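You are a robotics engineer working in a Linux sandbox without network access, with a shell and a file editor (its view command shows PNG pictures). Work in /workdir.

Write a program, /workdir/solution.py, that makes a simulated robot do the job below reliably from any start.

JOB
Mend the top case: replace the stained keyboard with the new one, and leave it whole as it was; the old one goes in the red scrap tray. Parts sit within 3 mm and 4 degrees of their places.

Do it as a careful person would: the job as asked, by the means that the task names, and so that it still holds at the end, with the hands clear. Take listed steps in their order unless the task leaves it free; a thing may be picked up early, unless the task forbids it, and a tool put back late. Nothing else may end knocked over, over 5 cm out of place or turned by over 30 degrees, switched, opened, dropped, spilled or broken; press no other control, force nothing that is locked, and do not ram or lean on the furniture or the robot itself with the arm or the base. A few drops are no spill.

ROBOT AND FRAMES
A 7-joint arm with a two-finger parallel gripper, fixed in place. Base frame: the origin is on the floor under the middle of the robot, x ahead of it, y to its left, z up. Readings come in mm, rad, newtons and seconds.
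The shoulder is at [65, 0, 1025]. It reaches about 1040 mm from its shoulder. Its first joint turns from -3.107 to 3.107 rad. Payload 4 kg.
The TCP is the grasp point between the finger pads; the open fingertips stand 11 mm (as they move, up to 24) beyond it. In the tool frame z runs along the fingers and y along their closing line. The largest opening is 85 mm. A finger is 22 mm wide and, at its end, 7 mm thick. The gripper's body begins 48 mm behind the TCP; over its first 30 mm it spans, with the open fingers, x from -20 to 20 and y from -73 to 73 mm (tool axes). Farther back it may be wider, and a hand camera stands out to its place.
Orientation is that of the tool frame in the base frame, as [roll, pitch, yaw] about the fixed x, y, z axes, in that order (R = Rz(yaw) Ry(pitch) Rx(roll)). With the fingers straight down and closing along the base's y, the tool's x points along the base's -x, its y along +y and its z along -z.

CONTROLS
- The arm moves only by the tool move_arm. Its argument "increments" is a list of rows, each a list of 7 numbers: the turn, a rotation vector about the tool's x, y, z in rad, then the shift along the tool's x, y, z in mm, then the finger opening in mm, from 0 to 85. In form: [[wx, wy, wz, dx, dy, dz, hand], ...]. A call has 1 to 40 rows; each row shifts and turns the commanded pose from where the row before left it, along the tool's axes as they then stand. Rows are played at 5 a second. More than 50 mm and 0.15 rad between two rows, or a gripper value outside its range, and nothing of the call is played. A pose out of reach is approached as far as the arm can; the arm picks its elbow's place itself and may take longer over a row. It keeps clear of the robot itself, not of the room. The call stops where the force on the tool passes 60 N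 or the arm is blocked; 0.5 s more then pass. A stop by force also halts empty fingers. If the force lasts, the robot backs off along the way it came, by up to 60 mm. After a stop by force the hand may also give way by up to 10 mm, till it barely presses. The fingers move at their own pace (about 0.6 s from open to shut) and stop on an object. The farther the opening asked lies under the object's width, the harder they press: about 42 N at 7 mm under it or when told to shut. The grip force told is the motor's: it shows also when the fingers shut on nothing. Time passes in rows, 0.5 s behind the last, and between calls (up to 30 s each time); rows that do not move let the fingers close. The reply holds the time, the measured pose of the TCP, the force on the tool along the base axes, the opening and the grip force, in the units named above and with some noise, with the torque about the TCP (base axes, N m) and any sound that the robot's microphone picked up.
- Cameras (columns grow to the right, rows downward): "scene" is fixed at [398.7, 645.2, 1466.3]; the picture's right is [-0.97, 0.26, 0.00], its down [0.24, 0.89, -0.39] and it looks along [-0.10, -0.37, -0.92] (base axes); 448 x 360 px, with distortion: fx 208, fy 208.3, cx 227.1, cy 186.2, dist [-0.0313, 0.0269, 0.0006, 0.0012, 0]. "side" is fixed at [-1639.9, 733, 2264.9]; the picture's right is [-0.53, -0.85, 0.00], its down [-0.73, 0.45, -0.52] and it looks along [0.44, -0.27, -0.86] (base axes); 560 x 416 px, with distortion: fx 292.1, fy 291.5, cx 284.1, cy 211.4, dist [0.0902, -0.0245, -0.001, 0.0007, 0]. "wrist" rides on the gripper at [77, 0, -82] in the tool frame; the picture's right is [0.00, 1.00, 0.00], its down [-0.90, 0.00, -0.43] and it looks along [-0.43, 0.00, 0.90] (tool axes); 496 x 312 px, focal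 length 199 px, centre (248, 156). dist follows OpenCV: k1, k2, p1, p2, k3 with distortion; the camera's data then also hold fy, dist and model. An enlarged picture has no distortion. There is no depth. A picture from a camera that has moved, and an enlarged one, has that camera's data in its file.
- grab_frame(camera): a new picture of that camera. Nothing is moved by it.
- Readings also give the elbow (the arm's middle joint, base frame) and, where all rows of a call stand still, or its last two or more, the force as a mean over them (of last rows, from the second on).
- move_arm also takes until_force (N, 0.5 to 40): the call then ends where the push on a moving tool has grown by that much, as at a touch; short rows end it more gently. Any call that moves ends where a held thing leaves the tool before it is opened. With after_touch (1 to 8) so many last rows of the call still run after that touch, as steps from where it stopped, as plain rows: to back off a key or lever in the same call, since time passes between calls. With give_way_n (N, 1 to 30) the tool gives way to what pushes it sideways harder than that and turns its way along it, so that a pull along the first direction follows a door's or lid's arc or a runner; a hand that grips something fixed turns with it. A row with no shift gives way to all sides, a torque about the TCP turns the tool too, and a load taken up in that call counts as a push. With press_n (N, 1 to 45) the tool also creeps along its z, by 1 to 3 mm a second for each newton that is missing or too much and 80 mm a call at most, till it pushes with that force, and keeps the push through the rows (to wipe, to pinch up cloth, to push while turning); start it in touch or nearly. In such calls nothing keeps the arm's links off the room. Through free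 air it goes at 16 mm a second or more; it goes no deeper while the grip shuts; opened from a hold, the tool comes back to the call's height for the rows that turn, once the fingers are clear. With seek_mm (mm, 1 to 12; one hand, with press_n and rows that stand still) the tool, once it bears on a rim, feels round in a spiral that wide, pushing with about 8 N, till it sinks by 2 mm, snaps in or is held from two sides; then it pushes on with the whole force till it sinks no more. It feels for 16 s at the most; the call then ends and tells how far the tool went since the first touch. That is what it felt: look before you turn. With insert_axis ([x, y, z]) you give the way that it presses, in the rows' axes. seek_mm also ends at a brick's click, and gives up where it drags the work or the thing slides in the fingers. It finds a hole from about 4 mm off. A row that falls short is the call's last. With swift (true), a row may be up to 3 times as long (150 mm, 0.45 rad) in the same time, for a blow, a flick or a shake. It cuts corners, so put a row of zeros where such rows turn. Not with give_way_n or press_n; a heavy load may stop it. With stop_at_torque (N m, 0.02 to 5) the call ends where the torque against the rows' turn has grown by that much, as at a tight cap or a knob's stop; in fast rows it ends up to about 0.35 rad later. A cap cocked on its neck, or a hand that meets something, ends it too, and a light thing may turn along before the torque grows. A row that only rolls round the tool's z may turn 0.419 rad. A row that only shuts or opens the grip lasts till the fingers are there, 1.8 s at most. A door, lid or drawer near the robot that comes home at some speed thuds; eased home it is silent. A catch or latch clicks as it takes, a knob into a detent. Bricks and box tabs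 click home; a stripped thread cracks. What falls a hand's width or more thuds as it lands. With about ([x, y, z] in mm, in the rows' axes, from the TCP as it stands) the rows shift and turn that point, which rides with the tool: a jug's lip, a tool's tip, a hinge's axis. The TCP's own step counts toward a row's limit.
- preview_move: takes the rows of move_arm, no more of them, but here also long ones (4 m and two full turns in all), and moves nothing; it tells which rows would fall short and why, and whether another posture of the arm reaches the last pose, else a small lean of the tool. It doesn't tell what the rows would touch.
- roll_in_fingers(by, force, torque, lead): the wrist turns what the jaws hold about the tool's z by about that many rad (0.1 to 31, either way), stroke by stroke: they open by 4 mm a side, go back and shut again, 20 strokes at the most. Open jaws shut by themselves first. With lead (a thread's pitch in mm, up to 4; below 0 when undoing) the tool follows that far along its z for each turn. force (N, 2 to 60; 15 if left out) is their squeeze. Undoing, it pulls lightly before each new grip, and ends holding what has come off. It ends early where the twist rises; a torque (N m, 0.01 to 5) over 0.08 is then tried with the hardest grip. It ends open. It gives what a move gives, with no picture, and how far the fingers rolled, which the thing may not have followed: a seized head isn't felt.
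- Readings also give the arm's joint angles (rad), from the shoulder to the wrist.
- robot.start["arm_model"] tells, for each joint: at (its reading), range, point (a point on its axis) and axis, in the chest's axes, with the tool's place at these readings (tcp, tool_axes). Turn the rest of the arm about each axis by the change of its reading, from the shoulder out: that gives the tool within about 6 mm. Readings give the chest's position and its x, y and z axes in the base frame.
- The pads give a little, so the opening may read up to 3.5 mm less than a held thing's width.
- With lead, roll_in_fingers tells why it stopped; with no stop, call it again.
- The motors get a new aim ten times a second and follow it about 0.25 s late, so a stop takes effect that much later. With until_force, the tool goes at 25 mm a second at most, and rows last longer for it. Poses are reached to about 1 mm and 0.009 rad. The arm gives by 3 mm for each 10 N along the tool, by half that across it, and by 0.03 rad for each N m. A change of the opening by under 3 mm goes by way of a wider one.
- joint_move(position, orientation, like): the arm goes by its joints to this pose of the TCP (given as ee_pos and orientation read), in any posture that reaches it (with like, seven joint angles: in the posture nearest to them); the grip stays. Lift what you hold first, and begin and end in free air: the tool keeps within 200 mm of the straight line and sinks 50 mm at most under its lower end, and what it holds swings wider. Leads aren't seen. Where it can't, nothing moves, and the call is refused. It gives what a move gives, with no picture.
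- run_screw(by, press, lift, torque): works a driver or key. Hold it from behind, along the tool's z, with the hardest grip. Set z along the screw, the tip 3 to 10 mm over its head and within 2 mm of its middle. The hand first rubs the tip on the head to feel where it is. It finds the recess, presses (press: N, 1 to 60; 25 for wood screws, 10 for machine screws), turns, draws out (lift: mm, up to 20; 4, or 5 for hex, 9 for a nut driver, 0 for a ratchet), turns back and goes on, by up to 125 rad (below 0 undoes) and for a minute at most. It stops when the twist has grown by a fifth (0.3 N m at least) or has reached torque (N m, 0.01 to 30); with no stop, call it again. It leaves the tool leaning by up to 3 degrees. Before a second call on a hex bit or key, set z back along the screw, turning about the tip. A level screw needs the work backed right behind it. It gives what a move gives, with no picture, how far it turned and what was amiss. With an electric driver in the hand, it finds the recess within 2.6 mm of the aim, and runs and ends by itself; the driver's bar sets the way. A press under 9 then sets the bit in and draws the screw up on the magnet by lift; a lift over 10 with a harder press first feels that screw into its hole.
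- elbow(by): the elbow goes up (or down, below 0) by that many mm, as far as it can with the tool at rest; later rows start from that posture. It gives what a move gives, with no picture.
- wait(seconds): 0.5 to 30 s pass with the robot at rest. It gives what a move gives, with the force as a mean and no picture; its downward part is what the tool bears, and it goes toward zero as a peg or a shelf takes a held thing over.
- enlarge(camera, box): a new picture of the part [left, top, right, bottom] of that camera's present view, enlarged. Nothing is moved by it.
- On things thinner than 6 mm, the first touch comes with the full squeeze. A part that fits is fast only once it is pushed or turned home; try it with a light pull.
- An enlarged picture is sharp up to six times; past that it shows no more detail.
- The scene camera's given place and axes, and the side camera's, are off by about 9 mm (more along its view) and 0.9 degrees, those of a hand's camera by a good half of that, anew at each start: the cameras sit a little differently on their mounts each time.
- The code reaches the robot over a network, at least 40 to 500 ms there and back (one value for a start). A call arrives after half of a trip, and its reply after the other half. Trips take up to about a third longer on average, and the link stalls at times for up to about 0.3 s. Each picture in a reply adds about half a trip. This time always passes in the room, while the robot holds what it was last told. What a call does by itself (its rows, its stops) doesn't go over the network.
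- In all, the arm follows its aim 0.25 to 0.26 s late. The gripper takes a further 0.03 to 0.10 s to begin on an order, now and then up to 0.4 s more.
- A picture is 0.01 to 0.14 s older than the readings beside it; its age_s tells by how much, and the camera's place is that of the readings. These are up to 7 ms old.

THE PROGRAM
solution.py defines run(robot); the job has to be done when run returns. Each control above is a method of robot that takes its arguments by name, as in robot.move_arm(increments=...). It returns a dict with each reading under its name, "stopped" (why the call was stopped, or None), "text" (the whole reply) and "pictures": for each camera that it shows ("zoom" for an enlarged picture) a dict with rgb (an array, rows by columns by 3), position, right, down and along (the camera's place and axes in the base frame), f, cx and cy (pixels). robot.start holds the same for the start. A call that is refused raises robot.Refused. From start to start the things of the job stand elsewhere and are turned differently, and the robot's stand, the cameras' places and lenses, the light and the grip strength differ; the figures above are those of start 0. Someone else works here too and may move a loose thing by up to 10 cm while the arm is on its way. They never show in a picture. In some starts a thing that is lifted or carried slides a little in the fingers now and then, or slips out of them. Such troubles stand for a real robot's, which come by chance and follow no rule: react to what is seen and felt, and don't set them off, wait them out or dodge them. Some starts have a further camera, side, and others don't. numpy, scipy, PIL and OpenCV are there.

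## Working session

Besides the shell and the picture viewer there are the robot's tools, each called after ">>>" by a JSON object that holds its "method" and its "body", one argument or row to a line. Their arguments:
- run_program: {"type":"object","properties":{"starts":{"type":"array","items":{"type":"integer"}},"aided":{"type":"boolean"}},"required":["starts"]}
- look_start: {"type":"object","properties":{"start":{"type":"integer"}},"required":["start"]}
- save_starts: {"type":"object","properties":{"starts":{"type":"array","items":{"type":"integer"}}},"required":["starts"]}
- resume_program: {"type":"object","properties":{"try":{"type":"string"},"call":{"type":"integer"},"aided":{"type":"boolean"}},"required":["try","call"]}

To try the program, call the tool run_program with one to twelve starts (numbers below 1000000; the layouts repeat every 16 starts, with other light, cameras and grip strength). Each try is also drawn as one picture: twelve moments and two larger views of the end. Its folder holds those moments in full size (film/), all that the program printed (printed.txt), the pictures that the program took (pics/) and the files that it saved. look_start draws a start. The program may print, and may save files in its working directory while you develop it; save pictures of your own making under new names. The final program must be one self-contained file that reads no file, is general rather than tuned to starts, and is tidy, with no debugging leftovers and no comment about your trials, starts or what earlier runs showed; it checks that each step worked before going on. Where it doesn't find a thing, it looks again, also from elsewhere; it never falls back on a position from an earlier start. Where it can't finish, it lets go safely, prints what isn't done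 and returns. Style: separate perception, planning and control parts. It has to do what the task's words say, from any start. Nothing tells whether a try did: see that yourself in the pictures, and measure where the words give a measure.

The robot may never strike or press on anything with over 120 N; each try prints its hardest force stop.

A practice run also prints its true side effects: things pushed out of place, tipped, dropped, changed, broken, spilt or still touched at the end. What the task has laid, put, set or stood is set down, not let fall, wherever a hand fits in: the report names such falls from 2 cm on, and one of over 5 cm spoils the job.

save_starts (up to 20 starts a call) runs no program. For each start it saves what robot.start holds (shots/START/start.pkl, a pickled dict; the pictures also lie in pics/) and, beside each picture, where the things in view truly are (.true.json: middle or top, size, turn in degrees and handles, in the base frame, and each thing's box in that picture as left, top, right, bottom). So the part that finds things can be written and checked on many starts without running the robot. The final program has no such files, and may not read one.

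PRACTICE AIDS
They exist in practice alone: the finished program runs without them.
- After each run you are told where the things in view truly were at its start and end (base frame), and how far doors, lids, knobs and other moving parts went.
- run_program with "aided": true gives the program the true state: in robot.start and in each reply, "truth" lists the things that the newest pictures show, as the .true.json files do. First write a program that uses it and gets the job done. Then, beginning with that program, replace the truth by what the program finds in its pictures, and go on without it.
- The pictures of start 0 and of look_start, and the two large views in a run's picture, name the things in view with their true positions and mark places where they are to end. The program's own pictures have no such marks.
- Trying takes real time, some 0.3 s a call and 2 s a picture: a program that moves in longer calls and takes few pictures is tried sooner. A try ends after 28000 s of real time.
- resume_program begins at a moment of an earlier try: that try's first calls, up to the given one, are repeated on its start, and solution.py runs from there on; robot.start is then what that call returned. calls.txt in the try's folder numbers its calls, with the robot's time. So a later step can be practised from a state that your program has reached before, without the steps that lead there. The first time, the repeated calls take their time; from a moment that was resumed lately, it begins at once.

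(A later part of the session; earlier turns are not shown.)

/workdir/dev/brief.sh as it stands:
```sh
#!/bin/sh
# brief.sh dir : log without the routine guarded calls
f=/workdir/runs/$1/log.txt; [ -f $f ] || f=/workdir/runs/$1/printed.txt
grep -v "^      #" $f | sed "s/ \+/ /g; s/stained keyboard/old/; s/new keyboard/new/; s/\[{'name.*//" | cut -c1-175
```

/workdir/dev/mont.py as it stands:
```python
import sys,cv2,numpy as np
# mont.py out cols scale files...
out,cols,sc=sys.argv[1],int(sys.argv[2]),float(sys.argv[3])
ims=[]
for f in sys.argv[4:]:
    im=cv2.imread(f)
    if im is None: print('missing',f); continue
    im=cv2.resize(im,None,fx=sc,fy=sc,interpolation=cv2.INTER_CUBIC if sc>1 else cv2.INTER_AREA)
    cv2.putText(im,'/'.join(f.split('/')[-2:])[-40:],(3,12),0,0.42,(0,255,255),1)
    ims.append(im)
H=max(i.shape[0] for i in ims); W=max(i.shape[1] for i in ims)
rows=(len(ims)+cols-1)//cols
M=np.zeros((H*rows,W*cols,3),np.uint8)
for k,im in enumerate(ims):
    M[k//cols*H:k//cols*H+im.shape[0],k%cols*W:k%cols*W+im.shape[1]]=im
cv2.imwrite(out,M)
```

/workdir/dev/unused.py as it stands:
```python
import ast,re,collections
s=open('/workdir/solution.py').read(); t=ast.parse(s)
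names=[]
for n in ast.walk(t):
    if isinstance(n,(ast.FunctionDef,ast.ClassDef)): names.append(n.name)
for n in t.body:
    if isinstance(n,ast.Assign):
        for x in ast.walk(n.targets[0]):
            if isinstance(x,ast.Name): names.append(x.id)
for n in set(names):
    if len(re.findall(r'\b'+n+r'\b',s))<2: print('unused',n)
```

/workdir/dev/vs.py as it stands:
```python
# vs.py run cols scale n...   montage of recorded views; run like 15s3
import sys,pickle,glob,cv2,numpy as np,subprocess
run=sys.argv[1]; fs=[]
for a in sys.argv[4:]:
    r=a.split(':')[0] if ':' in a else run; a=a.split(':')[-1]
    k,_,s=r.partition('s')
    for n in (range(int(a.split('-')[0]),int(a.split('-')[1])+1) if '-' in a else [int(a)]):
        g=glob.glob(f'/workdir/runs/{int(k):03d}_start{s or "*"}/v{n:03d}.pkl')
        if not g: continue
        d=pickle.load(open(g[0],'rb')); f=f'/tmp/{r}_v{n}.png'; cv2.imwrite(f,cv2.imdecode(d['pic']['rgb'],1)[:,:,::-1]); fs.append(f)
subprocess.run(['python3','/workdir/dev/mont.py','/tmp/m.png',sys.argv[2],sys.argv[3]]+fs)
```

>>> {"method": "run_program", "body": {
  "starts": [2005,2003,2001,2009,2010,3005],
  "aided": true
}}

```text
start 2005: the program ran to its end; ended at 625 s after 405 calls; force stops 0; side effects: none; picture: runs/029_start2005/film.png
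truly, at the start (base frame, mm): new keyboard middle [534.0, 359.0, 751.0], turned 180.0 degrees; backing plate middle [525.0, 40.0, 764.0], turned -90.0 degrees; steel bracket middle [525.0, 193.0, 765.0], turned -90.0 degrees; retaining cap middle [481.0, 204.0, 767.0], turned -90.0 degrees; retaining cap middle [569.0, 204.0, 767.0], turned -90.0 degrees; retaining cap middle [481.0, -124.0, 766.0], turned -90.0 degrees; retaining cap middle [569.0, -124.0, 766.0], turned -90.0 degrees; stained keyboard middle [525.0, 40.0, 764.0], turned -90.0 degrees; red scrap tray top [465.0, -303.0, 744.0], turned -85.0 degrees; red scrap tray middle [465.0, -303.0, 752.0], turned -85.0 degrees
truly, at the end (base frame, mm): new keyboard middle [524.0, 39.0, 764.0], turned -90.0 degrees; backing plate middle [525.0, 40.0, 764.0], turned -90.0 degrees; steel bracket middle [524.0, 193.0, 765.0], turned -90.0 degrees; retaining cap middle [481.0, 204.0, 767.0], turned -90.0 degrees; retaining cap middle [569.0, 204.0, 767.0], turned -89.0 degrees; retaining cap middle [481.0, -124.0, 766.0], turned -90.0 degrees; retaining cap middle [569.0, -124.0, 766.0], turned -90.0 degrees; stained keyboard middle [465.0, -302.0, 755.0], turned -175.0 degrees; red scrap tray top [465.0, -303.0, 744.0], turned -85.0 degrees; leaflet middle [793.0, -58.0, 873.0], turned -80.0 degrees; red scrap tray middle [465.0, -303.0, 752.0], turned -85.0 degrees
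truly, parts that move: brown mailer right inner wall turns from 90 (shut) to 0 (open) degrees: 0 at the start, 0 to 0 on the way, 0 at the end; brown mailer right back ear turns from 90 (shut) to 0 (open) degrees: 0 at the start, 0 to 0 on the way, 0 at the end; brown mailer right outer wall turns from 90 (shut) to 0 (open) degrees: 0 at the start, 0 to 0 on the way, 0 at the end; brown mailer right lid wing turns from 90 (shut) to 0 (open) degrees: 0 at the start, 0 to 0 on the way, 0 at the end; brown mailer right front ear turns from 90 (shut) to 0 (open) degrees: -0 at the start, -0 to -0 on the way, -0 at the end
The keyboard is replaced.
END clock 624.6 calls 405 views 87 cpu 20 max q [1.07 1.   1.32 2.46 0.53 1.31 1.79] min elbow 1249.1 min q2 q6 [0.2  0.12]

start 2003: the program ran to its end; ended at 709 s after 414 calls; force stops 0; side effects: none; picture: runs/029_start2003/film.png
truly, at the start (base frame, mm): new keyboard middle [581.0, 305.0, 751.0], turned -9.0 degrees; backing plate middle [525.0, -10.0, 764.0], turned -90.0 degrees; steel bracket middle [525.0, 143.0, 765.0], turned -90.0 degrees; retaining cap middle [481.0, 154.0, 767.0], turned -90.0 degrees; retaining cap middle [569.0, 154.0, 767.0], turned -90.0 degrees; retaining cap middle [481.0, -174.0, 766.0], turned -90.0 degrees; retaining cap middle [569.0, -174.0, 766.0], turned -90.0 degrees; stained keyboard middle [525.0, -10.0, 764.0], turned -90.0 degrees; red scrap tray top [457.0, -316.0, 744.0], turned -94.0 degrees; address label middle [555.0, 510.0, 815.0], turned -90.0 degrees; label feeder middle [581.0, 510.0, 777.0], turned -90.0 degrees
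truly, at the end (base frame, mm): new keyboard middle [526.0, -9.0, 764.0], turned -90.0 degrees; backing plate middle [525.0, -9.0, 764.0], turned -90.0 degrees; steel bracket middle [525.0, 144.0, 765.0], turned -90.0 degrees; retaining cap middle [481.0, 154.0, 767.0], turned -90.0 degrees; retaining cap middle [569.0, 154.0, 767.0], turned -90.0 degrees; retaining cap middle [481.0, -174.0, 766.0], turned -90.0 degrees; retaining cap middle [569.0, -174.0, 766.0], turned -90.0 degrees; stained keyboard middle [458.0, -315.0, 755.0], turned 176.0 degrees; red scrap tray top [457.0, -316.0, 744.0], turned -94.0 degrees; leaflet middle [793.0, -56.0, 873.0], turned -101.0 degrees; red scrap tray middle [457.0, -316.0, 752.0], turned -94.0 degrees
truly, parts that move: brown mailer right inner wall turns from 90 (shut) to 0 (open) degrees: 0 at the start, 0 to 0 on the way, 0 at the end; brown mailer right outer wall turns from 90 (shut) to 0 (open) degrees: 0 at the start, 0 to 0 on the way, 0 at the end; brown mailer right back ear turns from 90 (shut) to 0 (open) degrees: 0 at the start, 0 to 0 on the way, 0 at the end
The keyboard is replaced.
END clock 709.2 calls 414 views 87 cpu 69 max q [1.01 1.01 1.41 2.48 1.24 1.11 2.07] min elbow 1241.8 min q2 q6 [0.21 0.24]

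start 2001: the program ran to its end; ended at 782 s after 396 calls; force stops 0; side effects: none; picture: runs/029_start2001/film.png
truly, at the start (base frame, mm): new keyboard middle [637.0, 397.0, 751.0], turned 173.0 degrees; backing plate middle [525.0, 90.0, 764.0], turned -90.0 degrees; steel bracket middle [525.0, 243.0, 765.0], turned -90.0 degrees; retaining cap middle [481.0, 254.0, 767.0], turned -90.0 degrees; retaining cap middle [569.0, 254.0, 767.0], turned -90.0 degrees; retaining cap middle [481.0, -74.0, 766.0], turned -90.0 degrees; retaining cap middle [569.0, -74.0, 766.0], turned -90.0 degrees; stained keyboard middle [525.0, 90.0, 764.0], turned -90.0 degrees; red scrap tray top [465.0, -233.0, 744.0], turned -92.0 degrees; address label middle [555.0, 610.0, 815.0], turned -90.0 degrees
truly, at the end (base frame, mm): new keyboard middle [525.0, 91.0, 764.0], turned -90.0 degrees; backing plate middle [526.0, 90.0, 764.0], turned -90.0 degrees; steel bracket middle [526.0, 243.0, 765.0], turned -90.0 degrees; retaining cap middle [481.0, 254.0, 767.0], turned -90.0 degrees; retaining cap middle [569.0, 254.0, 767.0], turned -90.0 degrees; retaining cap middle [481.0, -74.0, 766.0], turned -90.0 degrees; retaining cap middle [569.0, -74.0, 766.0], turned -90.0 degrees; stained keyboard middle [465.0, -233.0, 755.0], turned 178.0 degrees; red scrap tray top [465.0, -233.0, 744.0], turned -92.0 degrees; leaflet middle [768.0, 44.0, 873.0], turned -88.0 degrees; red scrap tray middle [465.0, -233.0, 752.0], turned -92.0 degrees
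truly, parts that move: brown mailer right inner wall turns from 90 (shut) to 0 (open) degrees: 0 at the start, 0 to 0 on the way, 0 at the end; brown mailer right lid wing turns from 90 (shut) to 0 (open) degrees: 0 at the start, 0 to 0 on the way, 0 at the end; brown mailer right back ear turns from 90 (shut) to 0 (open) degrees: 0 at the start, 0 to 0 on the way, 0 at the end; brown mailer right outer wall turns from 90 (shut) to 0 (open) degrees: 0 at the start, 0 to 0 on the way, 0 at the end; brown mailer right front ear turns from 90 (shut) to 0 (open) degrees: -0 at the start, -0 to -0 on the way, -0 at the end
The keyboard is replaced.
END clock 780.9 calls 396 views 87 cpu 55 max q [1.17 1.31 1.4  2.46 0.67 1.53 1.79] min elbow 1128.7 min q2 q6 [0.21 0.16]

start 2009: the program ran to its end; ended at 602 s after 401 calls; force stops 0; side effects: none; picture: runs/029_start2009/film.png
truly, at the start (base frame, mm): new keyboard middle [184.0, 511.0, 751.0], turned 55.0 degrees; backing plate middle [449.0, 364.0, 764.0], turned -45.0 degrees; steel bracket middle [341.0, 472.0, 765.0], turned -45.0 degrees; retaining cap middle [302.0, 449.0, 767.0], turned -45.0 degrees; retaining cap middle [364.0, 511.0, 767.0], turned -45.0 degrees; retaining cap middle [534.0, 217.0, 766.0], turned -45.0 degrees; retaining cap middle [596.0, 279.0, 766.0], turned -45.0 degrees; stained keyboard middle [449.0, 364.0, 764.0], turned -45.0 degrees; red scrap tray top [638.0, 71.0, 744.0], turned -42.0 degrees; leaflet middle [649.0, 521.0, 873.0], turned -49.0 degrees
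truly, at the end (base frame, mm): new keyboard middle [449.0, 365.0, 764.0], turned -45.0 degrees; backing plate middle [449.0, 365.0, 764.0], turned -45.0 degrees; steel bracket middle [341.0, 473.0, 765.0], turned -45.0 degrees; retaining cap middle [302.0, 449.0, 767.0], turned -45.0 degrees; retaining cap middle [364.0, 511.0, 767.0], turned -45.0 degrees; retaining cap middle [534.0, 217.0, 766.0], turned -46.0 degrees; retaining cap middle [596.0, 279.0, 766.0], turned -45.0 degrees; stained keyboard middle [638.0, 72.0, 755.0], turned -132.0 degrees; red scrap tray top [638.0, 71.0, 744.0], turned -42.0 degrees; leaflet middle [649.0, 521.0, 873.0], turned -49.0 degrees; red scrap tray middle [638.0, 71.0, 752.0], turned -42.0 degrees
truly, parts that move: brown mailer right inner wall turns from 90 (shut) to 0 (open) degrees: 0 at the start, 0 to 0 on the way, 0 at the end; brown mailer right wall top turns from 90 (shut) to 0 (open) degrees: 0 at the start, 0 to 0 on the way, 0 at the end
The bracket has slipped out of the fingers.
The keyboard is replaced.
END clock 602.2 calls 401 views 89 cpu 30 max q [1.62 0.99 1.25 2.31 0.9  1.17 1.87] min elbow 1254.7 min q2 q6 [0.23 0.25]

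start 2010: the program ran to its end; ended at 639 s after 433 calls; force stops 0; side effects: none; picture: runs/029_start2010/film.png
truly, at the start (base frame, mm): new keyboard middle [114.0, 633.0, 751.0], turned 51.0 degrees; backing plate middle [378.0, 435.0, 764.0], turned -45.0 degrees; steel bracket middle [270.0, 543.0, 765.0], turned -45.0 degrees; retaining cap middle [231.0, 520.0, 767.0], turned -45.0 degrees; stained keyboard middle [378.0, 435.0, 764.0], turned -45.0 degrees; red scrap tray top [600.0, 179.0, 744.0], turned -43.0 degrees
truly, at the end (base frame, mm): new keyboard middle [379.0, 434.0, 764.0], turned -45.0 degrees; backing plate middle [378.0, 434.0, 764.0], turned -45.0 degrees; steel bracket middle [271.0, 543.0, 765.0], turned -45.0 degrees; retaining cap middle [231.0, 520.0, 767.0], turned -45.0 degrees; retaining cap middle [293.0, 582.0, 767.0], turned -45.0 degrees; retaining cap middle [463.0, 288.0, 766.0], turned -46.0 degrees; retaining cap middle [525.0, 350.0, 766.0], turned -45.0 degrees; stained keyboard middle [601.0, 182.0, 755.0], turned -133.0 degrees; red scrap tray top [600.0, 179.0, 744.0], turned -43.0 degrees; leaflet middle [516.0, 671.0, 873.0], turned -34.0 degrees; red scrap tray middle [600.0, 179.0, 752.0], turned -43.0 degrees
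truly, parts that move: brown mailer right inner wall turns from 90 (shut) to 0 (open) degrees: 0 at the start, 0 to 0 on the way, 0 at the end; brown mailer right wall top turns from 90 (shut) to 0 (open) degrees: 0 at the start, 0 to 0 on the way, 0 at the end; brown mailer right outer wall turns from 90 (shut) to 0 (open) degrees: 0 at the start, 0 to 0 on the way, 0 at the end; brown mailer right back ear turns from 90 (shut) to 0 (open) degrees: 0 at the start, 0 to 0 on the way, 0 at the end
The keyboard is replaced.
END clock 639.1 calls 433 views 87 cpu 20 max q [1.7  1.02 1.06 2.31 0.49 1.24 1.53] min elbow 1245.3 min q2 q6 [0.22 0.24]

start 3005: the program ran to its end; ended at 653 s after 407 calls; force stops 0; side effects: none; picture: runs/029_start3005/film.png
truly, at the start (base frame, mm): new keyboard middle [193.0, 705.0, 751.0], turned 44.0 degrees; backing plate middle [484.0, 470.0, 764.0], turned -45.0 degrees; steel bracket middle [376.0, 579.0, 765.0], turned -45.0 degrees; retaining cap middle [337.0, 555.0, 767.0], turned -45.0 degrees; stained keyboard middle [484.0, 470.0, 764.0], turned -45.0 degrees; red scrap tray top [679.0, 197.0, 744.0], turned -49.0 degrees
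truly, at the end (base frame, mm): new keyboard middle [484.0, 470.0, 764.0], turned -45.0 degrees; backing plate middle [484.0, 471.0, 764.0], turned -45.0 degrees; steel bracket middle [376.0, 578.0, 765.0], turned -45.0 degrees; retaining cap middle [337.0, 555.0, 767.0], turned -44.0 degrees; retaining cap middle [399.0, 617.0, 767.0], turned -45.0 degrees; retaining cap middle [569.0, 323.0, 766.0], turned -45.0 degrees; retaining cap middle [631.0, 386.0, 766.0], turned -45.0 degrees; stained keyboard middle [680.0, 199.0, 755.0], turned -138.0 degrees; red scrap tray top [679.0, 197.0, 744.0], turned -49.0 degrees; leaflet middle [702.0, 613.0, 873.0], turned -50.0 degrees; red scrap tray middle [679.0, 197.0, 752.0], turned -49.0 degrees
truly, parts that move: brown mailer right inner wall turns from 90 (shut) to 0 (open) degrees: 0 at the start, 0 to 0 on the way, 0 at the end; brown mailer right wall top turns from 90 (shut) to 0 (open) degrees: 0 at the start, 0 to 0 on the way, 0 at the end; brown mailer right back ear turns from 90 (shut) to 0 (open) degrees: 0 at the start, 0 to 0 on the way, 0 at the end; brown mailer right outer wall turns from 90 (shut) to 0 (open) degrees: 0 at the start, 0 to 0 on the way, 0 at the end; brown mailer right lid wing turns from 90 (shut) to 0 (open) degrees: 0 at the start, 0 to 0 on the way, 0 at the end; brown mailer right front ear turns from 90 (shut) to 0 (open) degrees: -0 at the start, -0 to -0 on the way, -0 at the end
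The keyboard is replaced.
END clock 653.4 calls 407 views 87 cpu 71 max q [1.55 1.27 1.23 2.05 0.73 1.49 1.88] min elbow 1148.2 min q2 q6 [0.25 0.35]
```

```bash
cd /workdir && for d in runs/029*; do echo "== $d"; dev/brief.sh $(basename $d) | grep "cal \|plain\|located plate\|located bracket\|NOT\|FAIL\|False\|SHORT" | cut -c1-150; dev/brief.sh $(basename $d) | grep -o "recognise [0-9.]*" | awk '{printf "%s ",$2} END{print ""}';  dev/brief.sh $(basename $d) | grep -o "sup [0-9.]* h" | awk '{printf "%s ",$2} END{print ""}'; done; python3 dev/vs.py 29s2003 3 1 22 35 36 39 40 41
```

```text
== runs/029_start2001
 cal [524.81 90.17 749.71] y-89.91 rp[0. 0.] sup 0.96 corr [-3.47 1.86 6.01] [-0.11 -0.71 0.53] | true-est xy [ 0.2 -0.2] yaw -0.1 tilt 0 z [758.0, 77
 cal [524.85 90.09 749.78] y-89.94 rp[0. 0.] sup 0.92 corr [-3.64 1.63 6.35] [-0.02 -0.78 0.82] | true-est xy [ 0.2 -0.1] yaw -0.1 tilt 0 z [758.0, 77
 located bracket [ 102.7 -122.72 4.87] y-179.73 rp[-0.57 0.54] | true-est xy [ 0.8 -0.3] yaw -0.3 tilt 0 z [753.0, 764.0]
 v36 plain True [ 0. -211. -8.5] y0.00 rp[0. 0.]
 located plate [ -0.93 -224.5 -9.41] y0.61 rp[ 0.55 -0.11] | true-est xy [0.7 0.2] yaw -0.7 tilt 0 z [740.0, 751.0]
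 located plate [ -1.07 -224.72 -9.59] y0.53 rp[ 0.86 -0.14] | true-est xy [0.9 0.1] yaw -0.6 tilt 0 z [740.0, 751.0]
 located plate [-0.52 0.31 10. ] y0.18 rp[ 0.49 -0.13] | true-est xy [-0.2 -0.6] yaw -0.2 tilt 0 z [758.0, 770.0]
 located bracket [ 102.68 -122.85 4.41] y-179.80 rp[-0.58 1.25] | true-est xy [ 0.9 -0.3] yaw -0.3 tilt 0 z [753.0, 764.0]
 located bracket [-153.16 0.43 10.64] y90.10 rp[-1.53 -0.77] | true-est xy [ 0.9 -1.2] yaw -0.2 tilt 0 z [760.0, 771.0]
0.88 0.90 1.00 1.00 1.00 1.00 1.00 0.90 0.89 0.88 0.86 1.00 
1.00 1.00 0.81 1.00 0.95 0.89 1.00 1.00 1.00 1.00 1.00 1.00 1.00 1.00 1.00 1.00 1.00 0.95 0.89 1.00 0.73 0.73 1.00 
== runs/029_start2003
 cal [525.57 -9.64 749.2 ] y-90.02 rp[0. 0.] sup 0.96 corr [-3.75 -1.01 5.24] [ 1.03 -2.17 -2.28] | true-est xy [-0.6 -0.4] yaw 0.0 tilt 0 z [758.0, 7
 cal [525.6 -9.79 749.66] y-90.08 rp[0. 0.] sup 0.89 corr [-2.28 -1.17 5.94] [ 1.16 -1.64 -1.98] | true-est xy [-0.6 -0.2] yaw 0.1 tilt 0 z [758.0, 77
 located bracket [ 104.15 -121.89 5.59] y-179.90 rp[ 0.82 -1.79] | true-est xy [-0.6 0.8] yaw -0.0 tilt 0 z [753.0, 764.0]
 v36 plain True [ 0. -211. -8.5] y-0.00 rp[0. 0.]
 located plate [ -0.22 -223.89 -8.69] y0.11 rp[ 0.33 -0.2 ] | true-est xy [ 0.3 -0.7] yaw -0.0 tilt 0 z [740.0, 751.0]
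 located plate [ 0.03 -224.01 -8.73] y0.11 rp[ 0.36 -0.28] | true-est xy [ 0.4 -0.5] yaw -0.0 tilt 0 z [740.0, 751.0]
 located plate [ 0.76 -1.18 10.67] y0.12 rp[-0.23 -0. ] | true-est xy [-0.4 -0.4] yaw -0.0 tilt 0 z [758.0, 770.0]
 located bracket [ 103.98 -121.85 6.79] y-179.89 rp[ 1.29 -2.37] | true-est xy [-0.6 0.6] yaw -0.0 tilt 0 z [753.0, 764.0]
 located bracket [-152.88 -1.19 12.34] y89.94 rp[ 0.23 -0.48] | true-est xy [-0.6 -1.1] yaw 0.1 tilt 0 z [760.0, 771.0]
0.84 0.85 0.99 1.00 1.00 1.00 1.00 0.88 0.96 0.88 0.78 1.00 
0.96 0.88 0.73 1.00 1.00 1.00 1.00 1.00 1.00 1.00 1.00 1.00 1.00 1.00 1.00 1.00 1.00 0.97 1.00 0.95 0.81 0.85 0.78 
== runs/029_start2005
 cal [524.61 39.88 749.47] y-90.03 rp[0. 0.] sup 0.96 corr [ 0.09 -10.32 1.36] [ 0.59 -3.45 -3.42] | true-est xy [0.4 0.1] yaw 0.0 tilt 0 z [758.0, 77
 cal [524.59 39.82 749.8 ] y-90.03 rp[0. 0.] sup 0.89 corr [ 1.31 -10.91 0.65] [ 0.92 -3.11 -3.29] | true-est xy [0.4 0.2] yaw 0.0 tilt 0 z [758.0, 77
 located bracket [ 102.5 -123.73 3.73] y179.80 rp[-2.42 1.1 ] | true-est xy [ 1.2 -0.4] yaw 0.2 tilt 0 z [753.0, 764.0]
 v36 plain True [ -0. -211. -8.5] y0.00 rp[0. 0.]
 located plate [ 0.19 -225.08 -9.04] y-0.36 rp[1.23 0.14] | true-est xy [1.5 0.3] yaw 0.4 tilt 0 z [740.0, 751.0]
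 located plate [ 0.21 -225.12 -8.96] y-0.18 rp[ 1.17 -0.03] | true-est xy [1.5 0.3] yaw 0.2 tilt 0 z [740.0, 751.0]
 located plate [ 1.09 0.67 10.25] y-0.12 rp[0.13 0.16] | true-est xy [-0.3 0.3] yaw 0.1 tilt 0 z [758.0, 770.0]
 located bracket [ 102.52 -123.58 3.67] y179.92 rp[-3.89 1.21] | true-est xy [ 1. -0.4] yaw 0.1 tilt 0 z [753.0, 764.0]
 located bracket [-152.35 -0.18 9.61] y90.04 rp[5.09 0.17] | true-est xy [-0.5 -0.2] yaw -0.0 tilt 0 z [760.0, 771.0]
0.95 0.97 1.00 1.00 1.00 1.00 1.00 0.96 0.97 0.95 1.00 1.00 
1.00 1.00 0.85 0.95 0.95 0.85 1.00 1.00 1.00 1.00 1.00 1.00 1.00 1.00 1.00 1.00 1.00 0.95 0.88 0.95 0.92 0.96 1.00 
== runs/029_start2009
 cal [448.72 364.83 749.74] y-45.04 rp[0. 0.] sup 0.96 corr [1.71 8.46 5.71] [ 0.39 -4.36 -5.25] | true-est xy [ 0.3 -0.8] yaw 0.0 tilt 0 z [758.0, 77
 cal [448.79 364.76 749.68] y-45.04 rp[0. 0.] sup 0.92 corr [2.13 8.49 5.86] [ 0.42 -4.23 -4.93] | true-est xy [ 0.2 -0.8] yaw 0.0 tilt 0 z [758.0, 77
 located bracket [ 98.37 -122.41 4. ] y178.42 rp[ 2.52 -0.15] | true-est xy [ 0.3 -0.6] yaw -0.4 tilt 0 z [753.0, 764.0]
 located bracket [ 103.95 -123.19 3.58] y179.74 rp[-1.36 -0.12] | true-est xy [ 0.9 -0.2] yaw 0.3 tilt 0 z [753.0, 764.0]
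 v39 plain True [ -0. -211. -8.5] y-0.00 rp[0. 0.]
 located plate [ -0.32 -223.93 -9.19] y-0.17 rp[ 1.55 -0.16] | true-est xy [0.9 0.3] yaw 0.2 tilt 0 z [740.0, 751.0]
 located plate [ -0.17 -224.13 -8.91] y-0.38 rp[1.28 0.13] | true-est xy [0.9 0.5] yaw 0.4 tilt 0 z [740.0, 751.0]
 located plate [-0.49 0.39 9.67] y0.06 rp[ 0.27 -0.16] | true-est xy [ 0.3 -0.4] yaw -0.0 tilt 0 z [758.0, 770.0]
 located bracket [ 103.82 -123.12 3.76] y179.72 rp[-1.29 0.66] | true-est xy [ 1. -0.3] yaw 0.3 tilt 0 z [753.0, 764.0]
 located bracket [-153.5 0.34 10.03] y90.08 rp[ 3.62 -0.33] | true-est xy [ 0.4 -0.6] yaw -0.0 tilt 0 z [760.0, 771.0]
0.96 0.96 0.94 1.00 1.00 1.00 1.00 1.00 0.94 0.93 0.98 1.00 1.00 
1.00 1.00 0.81 0.78 1.00 1.00 1.00 1.00 1.00 1.00 1.00 1.00 1.00 1.00 1.00 1.00 1.00 1.00 1.00 1.00 0.88 0.88 1.00 
== runs/029_start2010
 cal [378.25 434.63 749.67] y-44.93 rp[0. 0.] sup 0.96 corr [ 5.59 8.68 -2.41] [ 2.54 2.79 -1.52] | true-est xy [-0.2 0.4] yaw -0.1 tilt 0 z [758.0, 7
 cal [378.18 434.55 749.68] y-44.95 rp[0. 0.] sup 0.91 corr [ 6.82 8.66 -2.35] [ 2.52 3.17 -1.18] | true-est xy [-0.2 0.4] yaw -0.1 tilt 0 z [758.0, 7
 located bracket [ 103.91 -123.85 4.09] y-179.64 rp[-1.76 -0.16] | true-est xy [-0.2 0.5] yaw -0.4 tilt 0 z [753.0, 764.0]
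 v36 plain True [ 0. -211. -8.5] y-0.00 rp[0. 0.]
 located plate [ -1.22 -225.14 -9.14] y0.46 rp[ 0.64 -0.51] | true-est xy [0.7 0.9] yaw -0.5 tilt 0 z [740.0, 751.0]
 located plate [ -0.54 -225.75 -9.4 ] y0.08 rp[1.62 0.03] | true-est xy [0.7 1.8] yaw -0.1 tilt 0 z [740.0, 751.0]
 located plate [ 0.69 -0.23 9.61] y0.01 rp[0.36 0.08] | true-est xy [-0.5 0.1] yaw -0.1 tilt 0 z [758.0, 770.0]
 located bracket [ 103.9 -123.98 4.29] y-179.67 rp[-1.59 0.58] | true-est xy [-0.1 0.6] yaw -0.4 tilt 0 z [753.0, 764.0]
 located bracket [-152.38 0.73 10.67] y90.04 rp[0.82 0.29] | true-est xy [0.2 0.3] yaw -0.1 tilt 0 z [760.0, 771.0]
0.91 0.95 1.00 1.00 1.00 1.00 1.00 0.96 0.96 0.95 0.96 1.00 
1.00 1.00 0.88 0.97 0.95 0.95 1.00 1.00 1.00 1.00 1.00 1.00 1.00 1.00 1.00 1.00 1.00 0.89 0.89 0.97 0.88 0.92 1.00 
== runs/029_start3005
 cal [483.93 470.93 749.6 ] y-44.90 rp[0. 0.] sup 0.96 corr [ -9.11 -13.14 5.49] [-0.23 -0.56 2.23] | true-est xy [ 0.1 -0.9] yaw -0.1 tilt 0 z [758.0
 cal [483.96 470.85 749.6 ] y-44.86 rp[0. 0.] sup 0.89 corr [ -7.44 -13.47 4.66] [-0.1 -0.09 2.85] | true-est xy [ 0. -0.8] yaw -0.1 tilt 0 z [758.0, 
 located bracket [ 103.23 -123.46 5.1 ] y179.87 rp[ 0.11 -1.03] | true-est xy [-0. 0.5] yaw -0.0 tilt 0 z [753.0, 764.0]
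 v37 plain True [ 0. -211. -8.5] y0.00 rp[0. 0.]
 located plate [ -0.48 -225.36 -10.06] y-0.20 rp[2.19 0.16] | true-est xy [1.4 0.6] yaw 0.1 tilt 0 z [740.0, 751.0]
 located plate [ -1.99 -224.11 -9.03] y0.30 rp[ 0.83 -0.91] | true-est xy [ 1.5 -1.4] yaw -0.4 tilt 0 z [740.0, 751.0]
 located plate [ 0.57 -0.09 10.13] y-0.66 rp[0.7 0.44] | true-est xy [-0.3 0.6] yaw 0.5 tilt 0 z [758.0, 770.0]
 located bracket [ 103.03 -123.4 4.77] y179.81 rp[-0.51 -1.45] | true-est xy [0.1 0.3] yaw 0.1 tilt 0 z [753.0, 764.0]
 located bracket [-152.71 0.54 10.11] y89.72 rp[ 1.02 -0.48] | true-est xy [0.9 0.1] yaw 0.1 tilt 0 z [760.0, 771.0]
0.86 0.90 1.00 1.00 1.00 1.00 1.00 0.95 0.88 0.86 0.88 1.00 
1.00 1.00 0.85 0.97 0.97 0.82 1.00 1.00 1.00 1.00 1.00 1.00 1.00 1.00 1.00 1.00 0.89 0.89 0.97 0.81 0.85 1.00 
```

View /tmp/m.png

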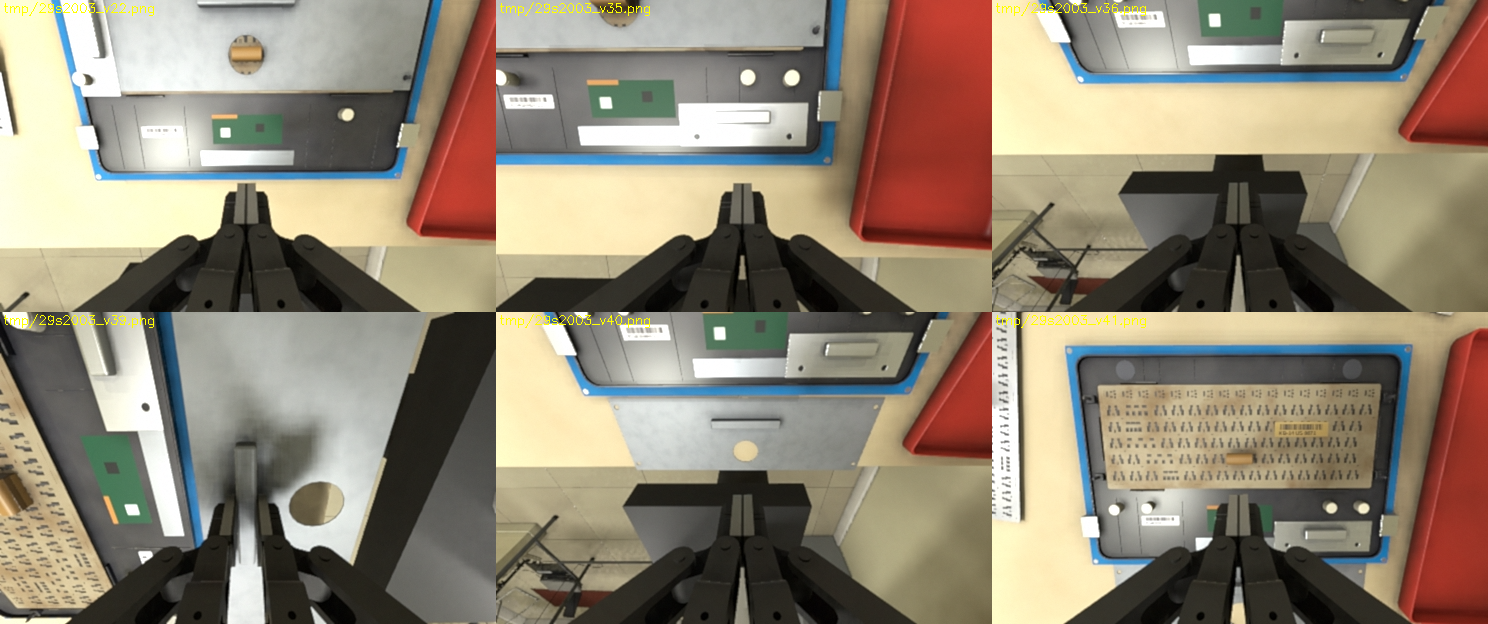

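```bash
cd /workdir && ls && cat build.sh && ls dev runs | head -100 && wc -l src/*.py
```

```text
build.sh
dev
pics
runs
shots
solution.py
src
start0
#!/bin/sh
# build.sh [dev]
cd /workdir
cat src/[a-g]_*.py > solution.py
[ "$1" = dev ] && cat dev/shim.py >> solution.py
python3 -c "import ast;ast.parse(open('solution.py').read())" && wc -l solution.py
dev:
ba0.py
base.py
brief.sh
capset.py
exp.py
final_v1.py
lib.py
log.sh
maps.py
meas.py
mont.py
restore.py
shim.py
sub.py
t_cal.py
t_cal2.py
t_cap.py
t_cap2.py
t_cap3.py
t_cap4.py
t_cap5.py
t_cap6.py
t_cap7.py
t_cap8.py
t_cap9.py
t_find.py
t_geo.py
t_kb.py
t_parts.py
t_pre.py
t_pre2.py
t_reach.py
t_view.py
unused.py
vs.py
x1.py
x2.py
x3.py
x4.py
x5.py
x6.py
x7.py
x8.py

runs:
002_start1
003_start1
004_start1
005_start1
006_start1
007_start2
008_start2
009_start2
010_start2
011_start2
012_start2
013_start2
014_start2
015_start0
015_start1
015_start2
015_start3
015_start4
015_start5
016_start2
016_start3
017_start10
017_start5
017_start6
017_start7
017_start8
017_start9
018_start15
018_start3
019_start15
019_start3
020_start11
020_start12
020_start13
020_start14
020_start15
020_start21
021_start32
021_start33
021_start34
021_start35
021_start36
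021_start47
022_start54
022_start55
022_start56
022_start57
022_start58
022_start63
023_start54
023_start55
024_start41
024_start54
025_start1000
  104 src/a_geometry.py
   41 src/b_models.py
  221 src/c_see.py
  327 src/d_find.py
  182 src/e_plan.py
  142 src/f_control.py
  563 src/g_job.py
 1580 total
```

```bash
cd /workdir && ./build.sh && python3 dev/unused.py; awk 'length>100' solution.py; sed -n 1,420p solution.py
```

```text
1580 solution.py
"""Replace the stained keyboard of a laptop top case with the new one.

The stack comes apart from the top (four caps, bracket, backing plate, keyboard) and goes
together again in reverse. Lengths are in mm, angles in rad, poses are 4 x 4 matrices.
"""
from collections import namedtuple

import cv2
import numpy as np
from scipy import ndimage
from scipy.optimize import least_squares
from scipy.spatial.transform import Rotation

inv = np.linalg.inv
norm = np.linalg.norm


class Unfinished(Exception):
    """The job cannot go on."""


# ======================================================================================
# Geometry
# ======================================================================================

def frame(rotation=np.eye(3), position=(0, 0, 0)):
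    pose = np.eye(4)
    pose[:3, :3], pose[:3, 3] = rotation, position
    return pose


def twist(values):
    """Pose from a rotation vector followed by a shift."""
    return frame(Rotation.from_rotvec(values[:3]).as_matrix(), values[3:6])


def untwist(pose):
    return np.r_[Rotation.from_matrix(pose[:3, :3]).as_rotvec(), pose[:3, 3]]


def flat(x=0.0, y=0.0, z=0.0, yaw=0.0):
    return twist([0, 0, yaw, x, y, z])


def apply(pose, points):
    return np.asarray(points, float) @ pose[:3, :3].T + pose[:3, 3]


def raised(pose, by):
    return flat(z=by) @ pose


def level(pose, z):
    return flat(pose[0, 3], pose[1, 3], z, yaw_of(pose))


def apart(pose, other):
    """Distance between two poses as seen from above."""
    return norm(pose[:2, 3] - other[:2, 3])


def yaw_of(pose):
    return np.arctan2(pose[1, 0], pose[0, 0])


def wrap(angle):
    return (angle + np.pi) % (2 * np.pi) - np.pi


def unit(vectors):
    return vectors / np.maximum(norm(vectors, axis=-1, keepdims=True), 1e-9)


def ticks(length, scale):
    """Places scale apart over a length, with one of them in its middle."""
    return np.arange(-round(length / 2 / scale), round(length / 2 / scale) + 1) * scale


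def corners(size):
    return np.array([[a * size[0] / 2, b * size[1] / 2, 0] for a in (-1, 1) for b in (-1, 1)])


def line_edge(start, end, piece):
    """Rows of middle, half tangent and outward normal; the inside lies to the left."""
    start, end = np.array(start, float), np.array(end, float)
    count = max(1, round(norm(end - start) / piece))
    half = (end - start) / (2 * count)
    outward = unit(np.cross(half, [0, 0, 1]))
    return np.array([[start + (2 * i + 1) * half, half, outward] for i in range(count)])


def box_edge(size, middle=(0, 0, 0), piece=16.0, rounding=2.0):
    x, y = size[0] / 2, size[1] / 2
    a, b = x - rounding, y - rounding
    sides = [((-a, -y), (a, -y)), ((x, -b), (x, b)), ((a, y), (-a, y)), ((-x, b), (-x, -b))]
    return np.vstack([line_edge(np.add([*p, 0], middle), np.add([*q, 0], middle), piece)
                      for p, q in sides])


def round_edge(radius, middle=(0, 0, 0), count=24, hole=False):
    angles = np.arange(count) * 2 * np.pi / count
    out = np.stack([np.cos(angles), np.sin(angles), 0 * angles], 1)
    half = np.cross([0, 0, 1], out) * radius * np.pi / count
    return np.stack([middle + radius * out, half, -out if hole else out], 1)


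# ======================================================================================
# What the things are like
# ======================================================================================

FINGER_REACH = 24.0        # from the TCP to the tips of nearly shut fingers
FINGER_WIDTH = 22.0
HANDLE_WIDTH = 12.0        # caps, ribs and tabs alike
READY_OPENING = 28.0

BLUE, RED, GREEN = (-1, 0, 1), (1, -1, 0), (-1, 1, 0)

# The case's frame lies in the middle of the keyboard bay, level with the top of the blue
# holder. Its x runs along the keyboard and its y points away from the palm rest.
USUAL_BENCH_HEIGHT = 740.0
BENCH, CASE_FLOOR, KEYBOARD_TOP, PLATE_TOP, BRACKET_TOP, PIN_TOP = -10.0, 3.0, 8.4, 9.9, 11.4, 19.5
HOLDER_SIZE, HOLDER_MIDDLE = (384, 264), (0, -30, 0)
HOLDER_EDGE = box_edge(HOLDER_SIZE, np.add(HOLDER_MIDDLE, [0, 0, -0.4]), piece=10, rounding=8)
TRACKPAD_BOARD = (0, -100, CASE_FLOOR)

TRAY_SIZE, TRAY_HEIGHT, TRAY_FLOOR = (350, 155), 24.0, 4.0
TRAY_EDGE = box_edge(TRAY_SIZE, rounding=20)

# A cap's frame is level and lies in its middle. The x of a lying cap runs along its axis.
CAP_RADIUS, CAP_HEIGHT, CAP_ROUNDING = 6.2, 11.2, 0.8
CAP_SEATS = {'near right cap': (164, -44, 15.9), 'far right cap': (164, 44, 15.9),
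             'far left cap': (-164, 44, 17.5), 'near left cap': (-164, -44, 17.5)}
UPRIGHT, LYING_DOWN, UPSIDE_DOWN = 'upright', 'lying down', 'upside down'
WALL_SIZE, WALL_MIDDLE = (356, 236), (0, -30, 0)

# A flat part's frame lies in the middle of its upper face, with x along its length and its
# handle. outline and holes are edge models.
Shape = namedtuple('Shape', 'size thickness handle handle_size holes seat')
KEYBOARD = Shape((310, 116), 5.4, (0, -22), (28, 16), None, flat(z=KEYBOARD_TOP))
KEY_PITCH = 19.0
PLATE = Shape((342, 112), 1.5, (0, 24), (89, 9.8), round_edge(18, (0, -22, 0), hole=True),
              flat(z=PLATE_TOP))
BRACKET = Shape((120, 40), 1.5, (0, -7), (48, 9.5),
                np.vstack([round_edge(3.1, (x, 11, 0), 10, hole=True) for x in (-44, 44)]),
                flat(-153, 0, BRACKET_TOP, np.pi / 2))


# ======================================================================================
# Perception: pictures
# ======================================================================================

def camera_pose(picture):
    axes = np.stack([picture['right'], picture['down'], picture['along']], 1)
    return frame(Rotation.from_matrix(axes).as_matrix(), picture['position'])


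class HandCamera:
    """The wrist camera's mount as given, and the correction that calibration finds."""

    def __init__(self, mount):
        self.mount = mount
        self.correction = np.eye(4)
        self.doubt = 7.0

    def in_tool(self):
        return self.mount @ self.correction


class View:
    """A picture that tells its colour at points of the room."""

    def __init__(self, picture, hand=None, opening=0.0):
        self.rgb = np.asarray(picture['rgb'], np.float32)
        self.given = camera_pose(picture)
        self.focal = np.array([picture['f'], picture.get('fy', picture['f'])], float)
        self.centre = np.array([picture['cx'], picture['cy']], float)
        self.distortion = picture.get('dist')
        self.hand, self.opening = hand, opening
        self.left_out = []         # pose and size of patches that are to be taken as not shown

    @property
    def pose(self):
        return self.given @ self.hand.correction if self.hand else self.given

    @property
    def tool(self):
        return self.given @ inv(self.hand.mount)

    def pixels(self, points):
        local = apply(inv(self.pose), points)
        xy = local[..., :2] / np.maximum(local[..., 2:], 1e-3)
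        if self.distortion is not None:
            k1, k2, p1, p2, k3 = self.distortion
            xy = np.clip(xy, -2, 2)
            x, y = xy[..., 0], xy[..., 1]
            r2 = x * x + y * y
            gain = np.where(r2 < 3, 1 + r2 * (k1 + r2 * (k2 + r2 * k3)), 9)
            xy = np.stack([x * gain + 2 * p1 * x * y + p2 * (r2 + 2 * x * x),
                           y * gain + 2 * p2 * x * y + p1 * (r2 + 2 * y * y)], -1)
        return np.clip(xy * self.focal + self.centre, -1e4, 1e4)

    def behind_gripper(self, points):
        """True where the line of sight crosses the outline of the narrowly opened fingers."""
        eye = self.hand.in_tool()[:3, 3]
        local = apply(inv(self.tool), points)
        rays = local - eye
        hits = eye + rays * ((eye[0] - FINGER_WIDTH / 2) / np.maximum(-rays[..., :1], 1e-3))
        y, z = np.abs(hits[..., 1]) - self.hand.doubt, hits[..., 2] - self.hand.doubt
        half = self.opening / 2
        outline = np.interp(z, [-62, -27, -17, -14, 11, 13, 21],
                            [62 + half / 3, half + 34, half + 30, half + 13, half + 12,
                             half + 7, half + 7])
        between = (np.abs(local[..., 1]) < half - 1) & (z > -15)
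        return (z < 21) & (y < outline) & ~between

    def sample(self, points):
        """Colours at a grid of points, and which of them the picture shows."""
        points = np.asarray(points, float)
        at = (self.pixels(points) - 0.5).astype(np.float32)
        height, width = self.rgb.shape[:2]
        shown = ((at >= 1) & (at <= [width - 2, height - 2])).all(-1)
        if self.hand:
            shown &= ~self.behind_gripper(points)
        for pose, size in self.left_out:
            shown &= (2 * np.abs(apply(inv(pose), points)[..., :2]) > size).any(-1)
        rows = at.reshape(-1, at.shape[-2], 2)
        colours = cv2.remap(self.rgb, rows, None, cv2.INTER_CUBIC, borderMode=cv2.BORDER_REPLICATE)
        return colours.reshape(points.shape), shown

    def grain(self, points):
        """Width of a pixel at these points."""
        return apply(inv(self.pose), points)[..., 2] / self.focal[0]

    def plan(self, pose, size, scale):
        """The xy plane of a pose, drawn true to scale: x by columns and y by rows."""
        x, y = np.meshgrid(ticks(size[0], scale), ticks(size[1], scale))
        return self.sample(apply(pose, np.stack([x, y, np.zeros_like(x)], -1)))


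# ======================================================================================
# Perception: fitting poses
# ======================================================================================

# Model points, each seen on a plane through the camera (normals in the camera's axes).
Marks = namedtuple('Marks', 'view points planes grain tried')
Fit = namedtuple('Fit', 'pose support')


def sight_planes(view, pose, points, along, across):
    to_camera = inv(view.pose) @ pose
    turn = to_camera[:3, :3].T
    planes = unit(np.cross(apply(to_camera, points), along @ turn))
    return planes * np.sign(np.sum(planes * (across @ turn), 1, keepdims=True))


def peak_offset(before, peak, after):
    return np.clip(0.5 * (after - before) / np.maximum(2 * peak - before - after, 1e-9), -1, 1)


def rate_of_change(profiles):
    return 3 * ndimage.gaussian_filter1d(profiles, 1.5, axis=1, order=1, mode='nearest')


def change_of_hue(profiles):
    """Counts a change of hue for more than one of brightness, which a shadow also makes."""
    slope = rate_of_change(150 * np.log(np.maximum(profiles, 0) + 20))
    grey = slope.mean(2)
    return np.hypot(grey, 4 * norm(slope - grey[..., None], axis=2))


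def fading(tint):
    return lambda profiles: -rate_of_change(profiles) @ unit(np.array(tint, float))


# Going outward, an edge is the first peak of contrast that has this share of the highest one.
EdgeKind = namedtuple('EdgeKind', 'contrast share')
END_OF_BLUE, END_OF_RED = EdgeKind(fading(BLUE), 1), EdgeKind(fading(RED), 1)
END_OF_HUE = EdgeKind(change_of_hue, 1)
END_OF_FACE = EdgeKind(lambda profiles: norm(rate_of_change(profiles), axis=2), 0.3)


def edge_marks(view, pose, edge, span, kind):
    """Looks up to span to either side of each piece of a model edge for its picture."""
    grain = view.grain(apply(pose, edge[:, 0]))
    edge, grain = edge[grain > 0], grain[grain > 0]
    if not len(edge):
        return Marks(view, np.zeros((0, 3)), np.zeros((0, 3)), grain, 0)
    middle, half, outward = edge[:, 0], edge[:, 1], edge[:, 2]
    pixel = np.median(grain)
    step = max(pixel / 3, span / 60)
    across = np.arange(-np.ceil(span / step) - 5, np.ceil(span / step) + 6) * step
    along = np.linspace(-0.9, 0.9, 9)
    grid = (middle[:, None, None] + along[:, None, None] * half[:, None, None]
            + across[:, None] * outward[:, None, None])
    colours, shown = view.sample(apply(pose, grid))
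    shown = shown.all(1)
    slope = kind.contrast(np.median(colours, 1))
    inner = slope[:, 1:-1]
    peaks = (inner >= slope[:, :-2]) & (inner > slope[:, 2:]) & (np.abs(across[1:-1]) <= span)
    strength = np.where(peaks & shown[:, :-2] & shown[:, 2:], inner, 0)
    clear = strength >= np.maximum(kind.share * strength.max(1, keepdims=True), 3.0)
    in_view = shown[:, np.abs(across) <= min(span, 3 * pixel)].all(1)
    rows = np.flatnonzero(clear.any(1) & in_view)
    at = clear[rows].argmax(1) + 1
    shift = across[at] + step * peak_offset(*(slope[rows, at + i] for i in (-1, 0, 1)))
    seen = middle[rows] + shift[:, None] * outward[rows]
    return Marks(view, middle[rows], sight_planes(view, pose, seen, half[rows], outward[rows]),
                 grain[rows], in_view.sum())


def misfit(marks, pose, correction=None):
    """Distance of each model point from its plane, in pixels."""
    camera = marks.view.pose if correction is None else marks.view.given @ correction
    off = np.sum(marks.planes * apply(inv(camera) @ pose, marks.points), 1)
    return off / np.hypot(marks.grain, 0.25)


def robust_solve(residuals, priors, count, width):
    """Least squares that gives up on residuals far beyond width."""
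    values = np.zeros(count)
    for scale in (4 * width, 2 * width, width):
        weights = 1 / (1 + (residuals(values) / scale) ** 2)
        values = least_squares(lambda v: np.r_[weights * residuals(v) / width, priors(v)], values,
                               x_scale='jac', max_nfev=6).x
    return values


def fit_pose(views, guess, measure, spans, slack):
    """Refines a pose. slack is how far each of its six values may be expected to be off."""
    pose, marks = guess, []
    for span in spans:
        marks = [measure(view, pose, span) for view in views]
        if sum(len(m.points) for m in marks) < 6:
            return Fit(guess, 0.0)
        start = pose
        change = robust_solve(
            lambda v: np.concatenate([misfit(m, start @ twist(v)) for m in marks]),
            lambda v: untwist(inv(guess) @ start @ twist(v)) / slack, 6,
            max(0.4, 0.15 * span / np.median(np.concatenate([m.grain for m in marks]))))
        pose = start @ twist(change)
    agree = sum((np.abs(misfit(m, pose)) < 0.8).sum() for m in marks)
    return Fit(pose, agree / max(sum(m.tried for m in marks), 12))


def calibrate(views, case, hand, spans, height_slack):
    """Finds the hand camera's true mount and the case's pose together, from the holder's edge."""
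    spread, height = 0.0, case[2, 3]
    for span in spans:
        marks = [edge_marks(view, case, HOLDER_EDGE, span, END_OF_BLUE) for view in views]
        start, correction = case, hand.correction

        def residuals(v):
            pose, mount = start @ flat(*v[:4]), correction @ twist(v[4:10])
            return np.concatenate([misfit(m, pose, mount) + spread + v[10] for m in marks])

        def priors(v):
            mount = untwist(correction @ twist(v[4:10]))
            return np.r_[mount / [0.03, 0.03, 0.03, 10, 10, 20], (spread + v[10]) / 0.1,
                         (start[2, 3] + v[2] - height) / height_slack]

        values = robust_solve(residuals, priors, 11, max(0.3, 0.15 * span))
        support = (np.abs(residuals(values)) < 0.8).sum() / max(sum(m.tried for m in marks), 1)
        case, hand.correction = start @ flat(*values[:4]), correction @ twist(values[4:10])
        spread += values[10]
    hand.doubt = 2.0
    return Fit(case, support)


# ======================================================================================
# Perception: finding things
# ======================================================================================

LYING = np.array([0.05, 0.05, 0.1, 10, 10, 6])
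SHIFTED = np.array([0.002, 0.002, 0.05, 5, 5, 0.2])
GRIPPED = np.array([0.003, 0.003, 0.003, 8, 0.6, 0.1])
SLID = np.array([0.01, 0.1, 0.01, 8, 0.6, 5])


def blur(image, sigma):
    return cv2.GaussianBlur(np.asarray(image, np.float32), (0, 0), sigma)


def window(image, middle, reach):
    x, y = middle
    return np.float32(image[y - reach:y + reach + 1, x - reach:x + reach + 1])


def gradients(colours):
    return [ndimage.gaussian_filter(colours, (1, 1, 0), order=o) for o in ((0, 1, 0), (1, 0, 0))]


def tint_field(colours, shown, tint):
    """From 0 to 1: how surely each pixel has the strong colour that tint points to."""
    share = colours @ np.array(tint, np.float32) / (colours @ np.abs(tint) + 12)
    return np.clip((share - 0.15) / 0.15, 0, 1) * shown


def edge_field(colours, shown):
    """Two channels: how surely an edge passes through each pixel, by its doubled angle."""
    gx, gy = gradients(colours)
    field = np.stack([(gx * gx - gy * gy).sum(2), (2 * gx * gy).sum(2)], -1)
    inside = ndimage.binary_erosion(shown, iterations=2)[..., None]
    return inside * field / (norm(field, axis=2, keepdims=True) + 12)


def relief_field(colours, shown, scale):
    """Fine light and dark detail, freed from the lighting."""
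    grey, weight = np.log(np.maximum(colours.mean(2), 0) + 10), shown.astype(np.float32)

    def mean(image, width):
        return blur(image * weight, width / scale) / (blur(weight, width / scale) + 1e-6)

    detail = mean(grey, 0.7 * scale) - mean(grey, 5)
    return weight * detail / np.sqrt(mean(detail ** 2, 12) + 0.04 ** 2)


def box_stamp(size, scale, extent):
    x, y = (np.abs(ticks(length, scale)) for length in extent)
    return np.outer(np.clip((size[1] / 2 - y) / scale + 0.5, 0, 1),
                    np.clip((size[0] / 2 - x) / scale + 0.5, 0, 1))
```

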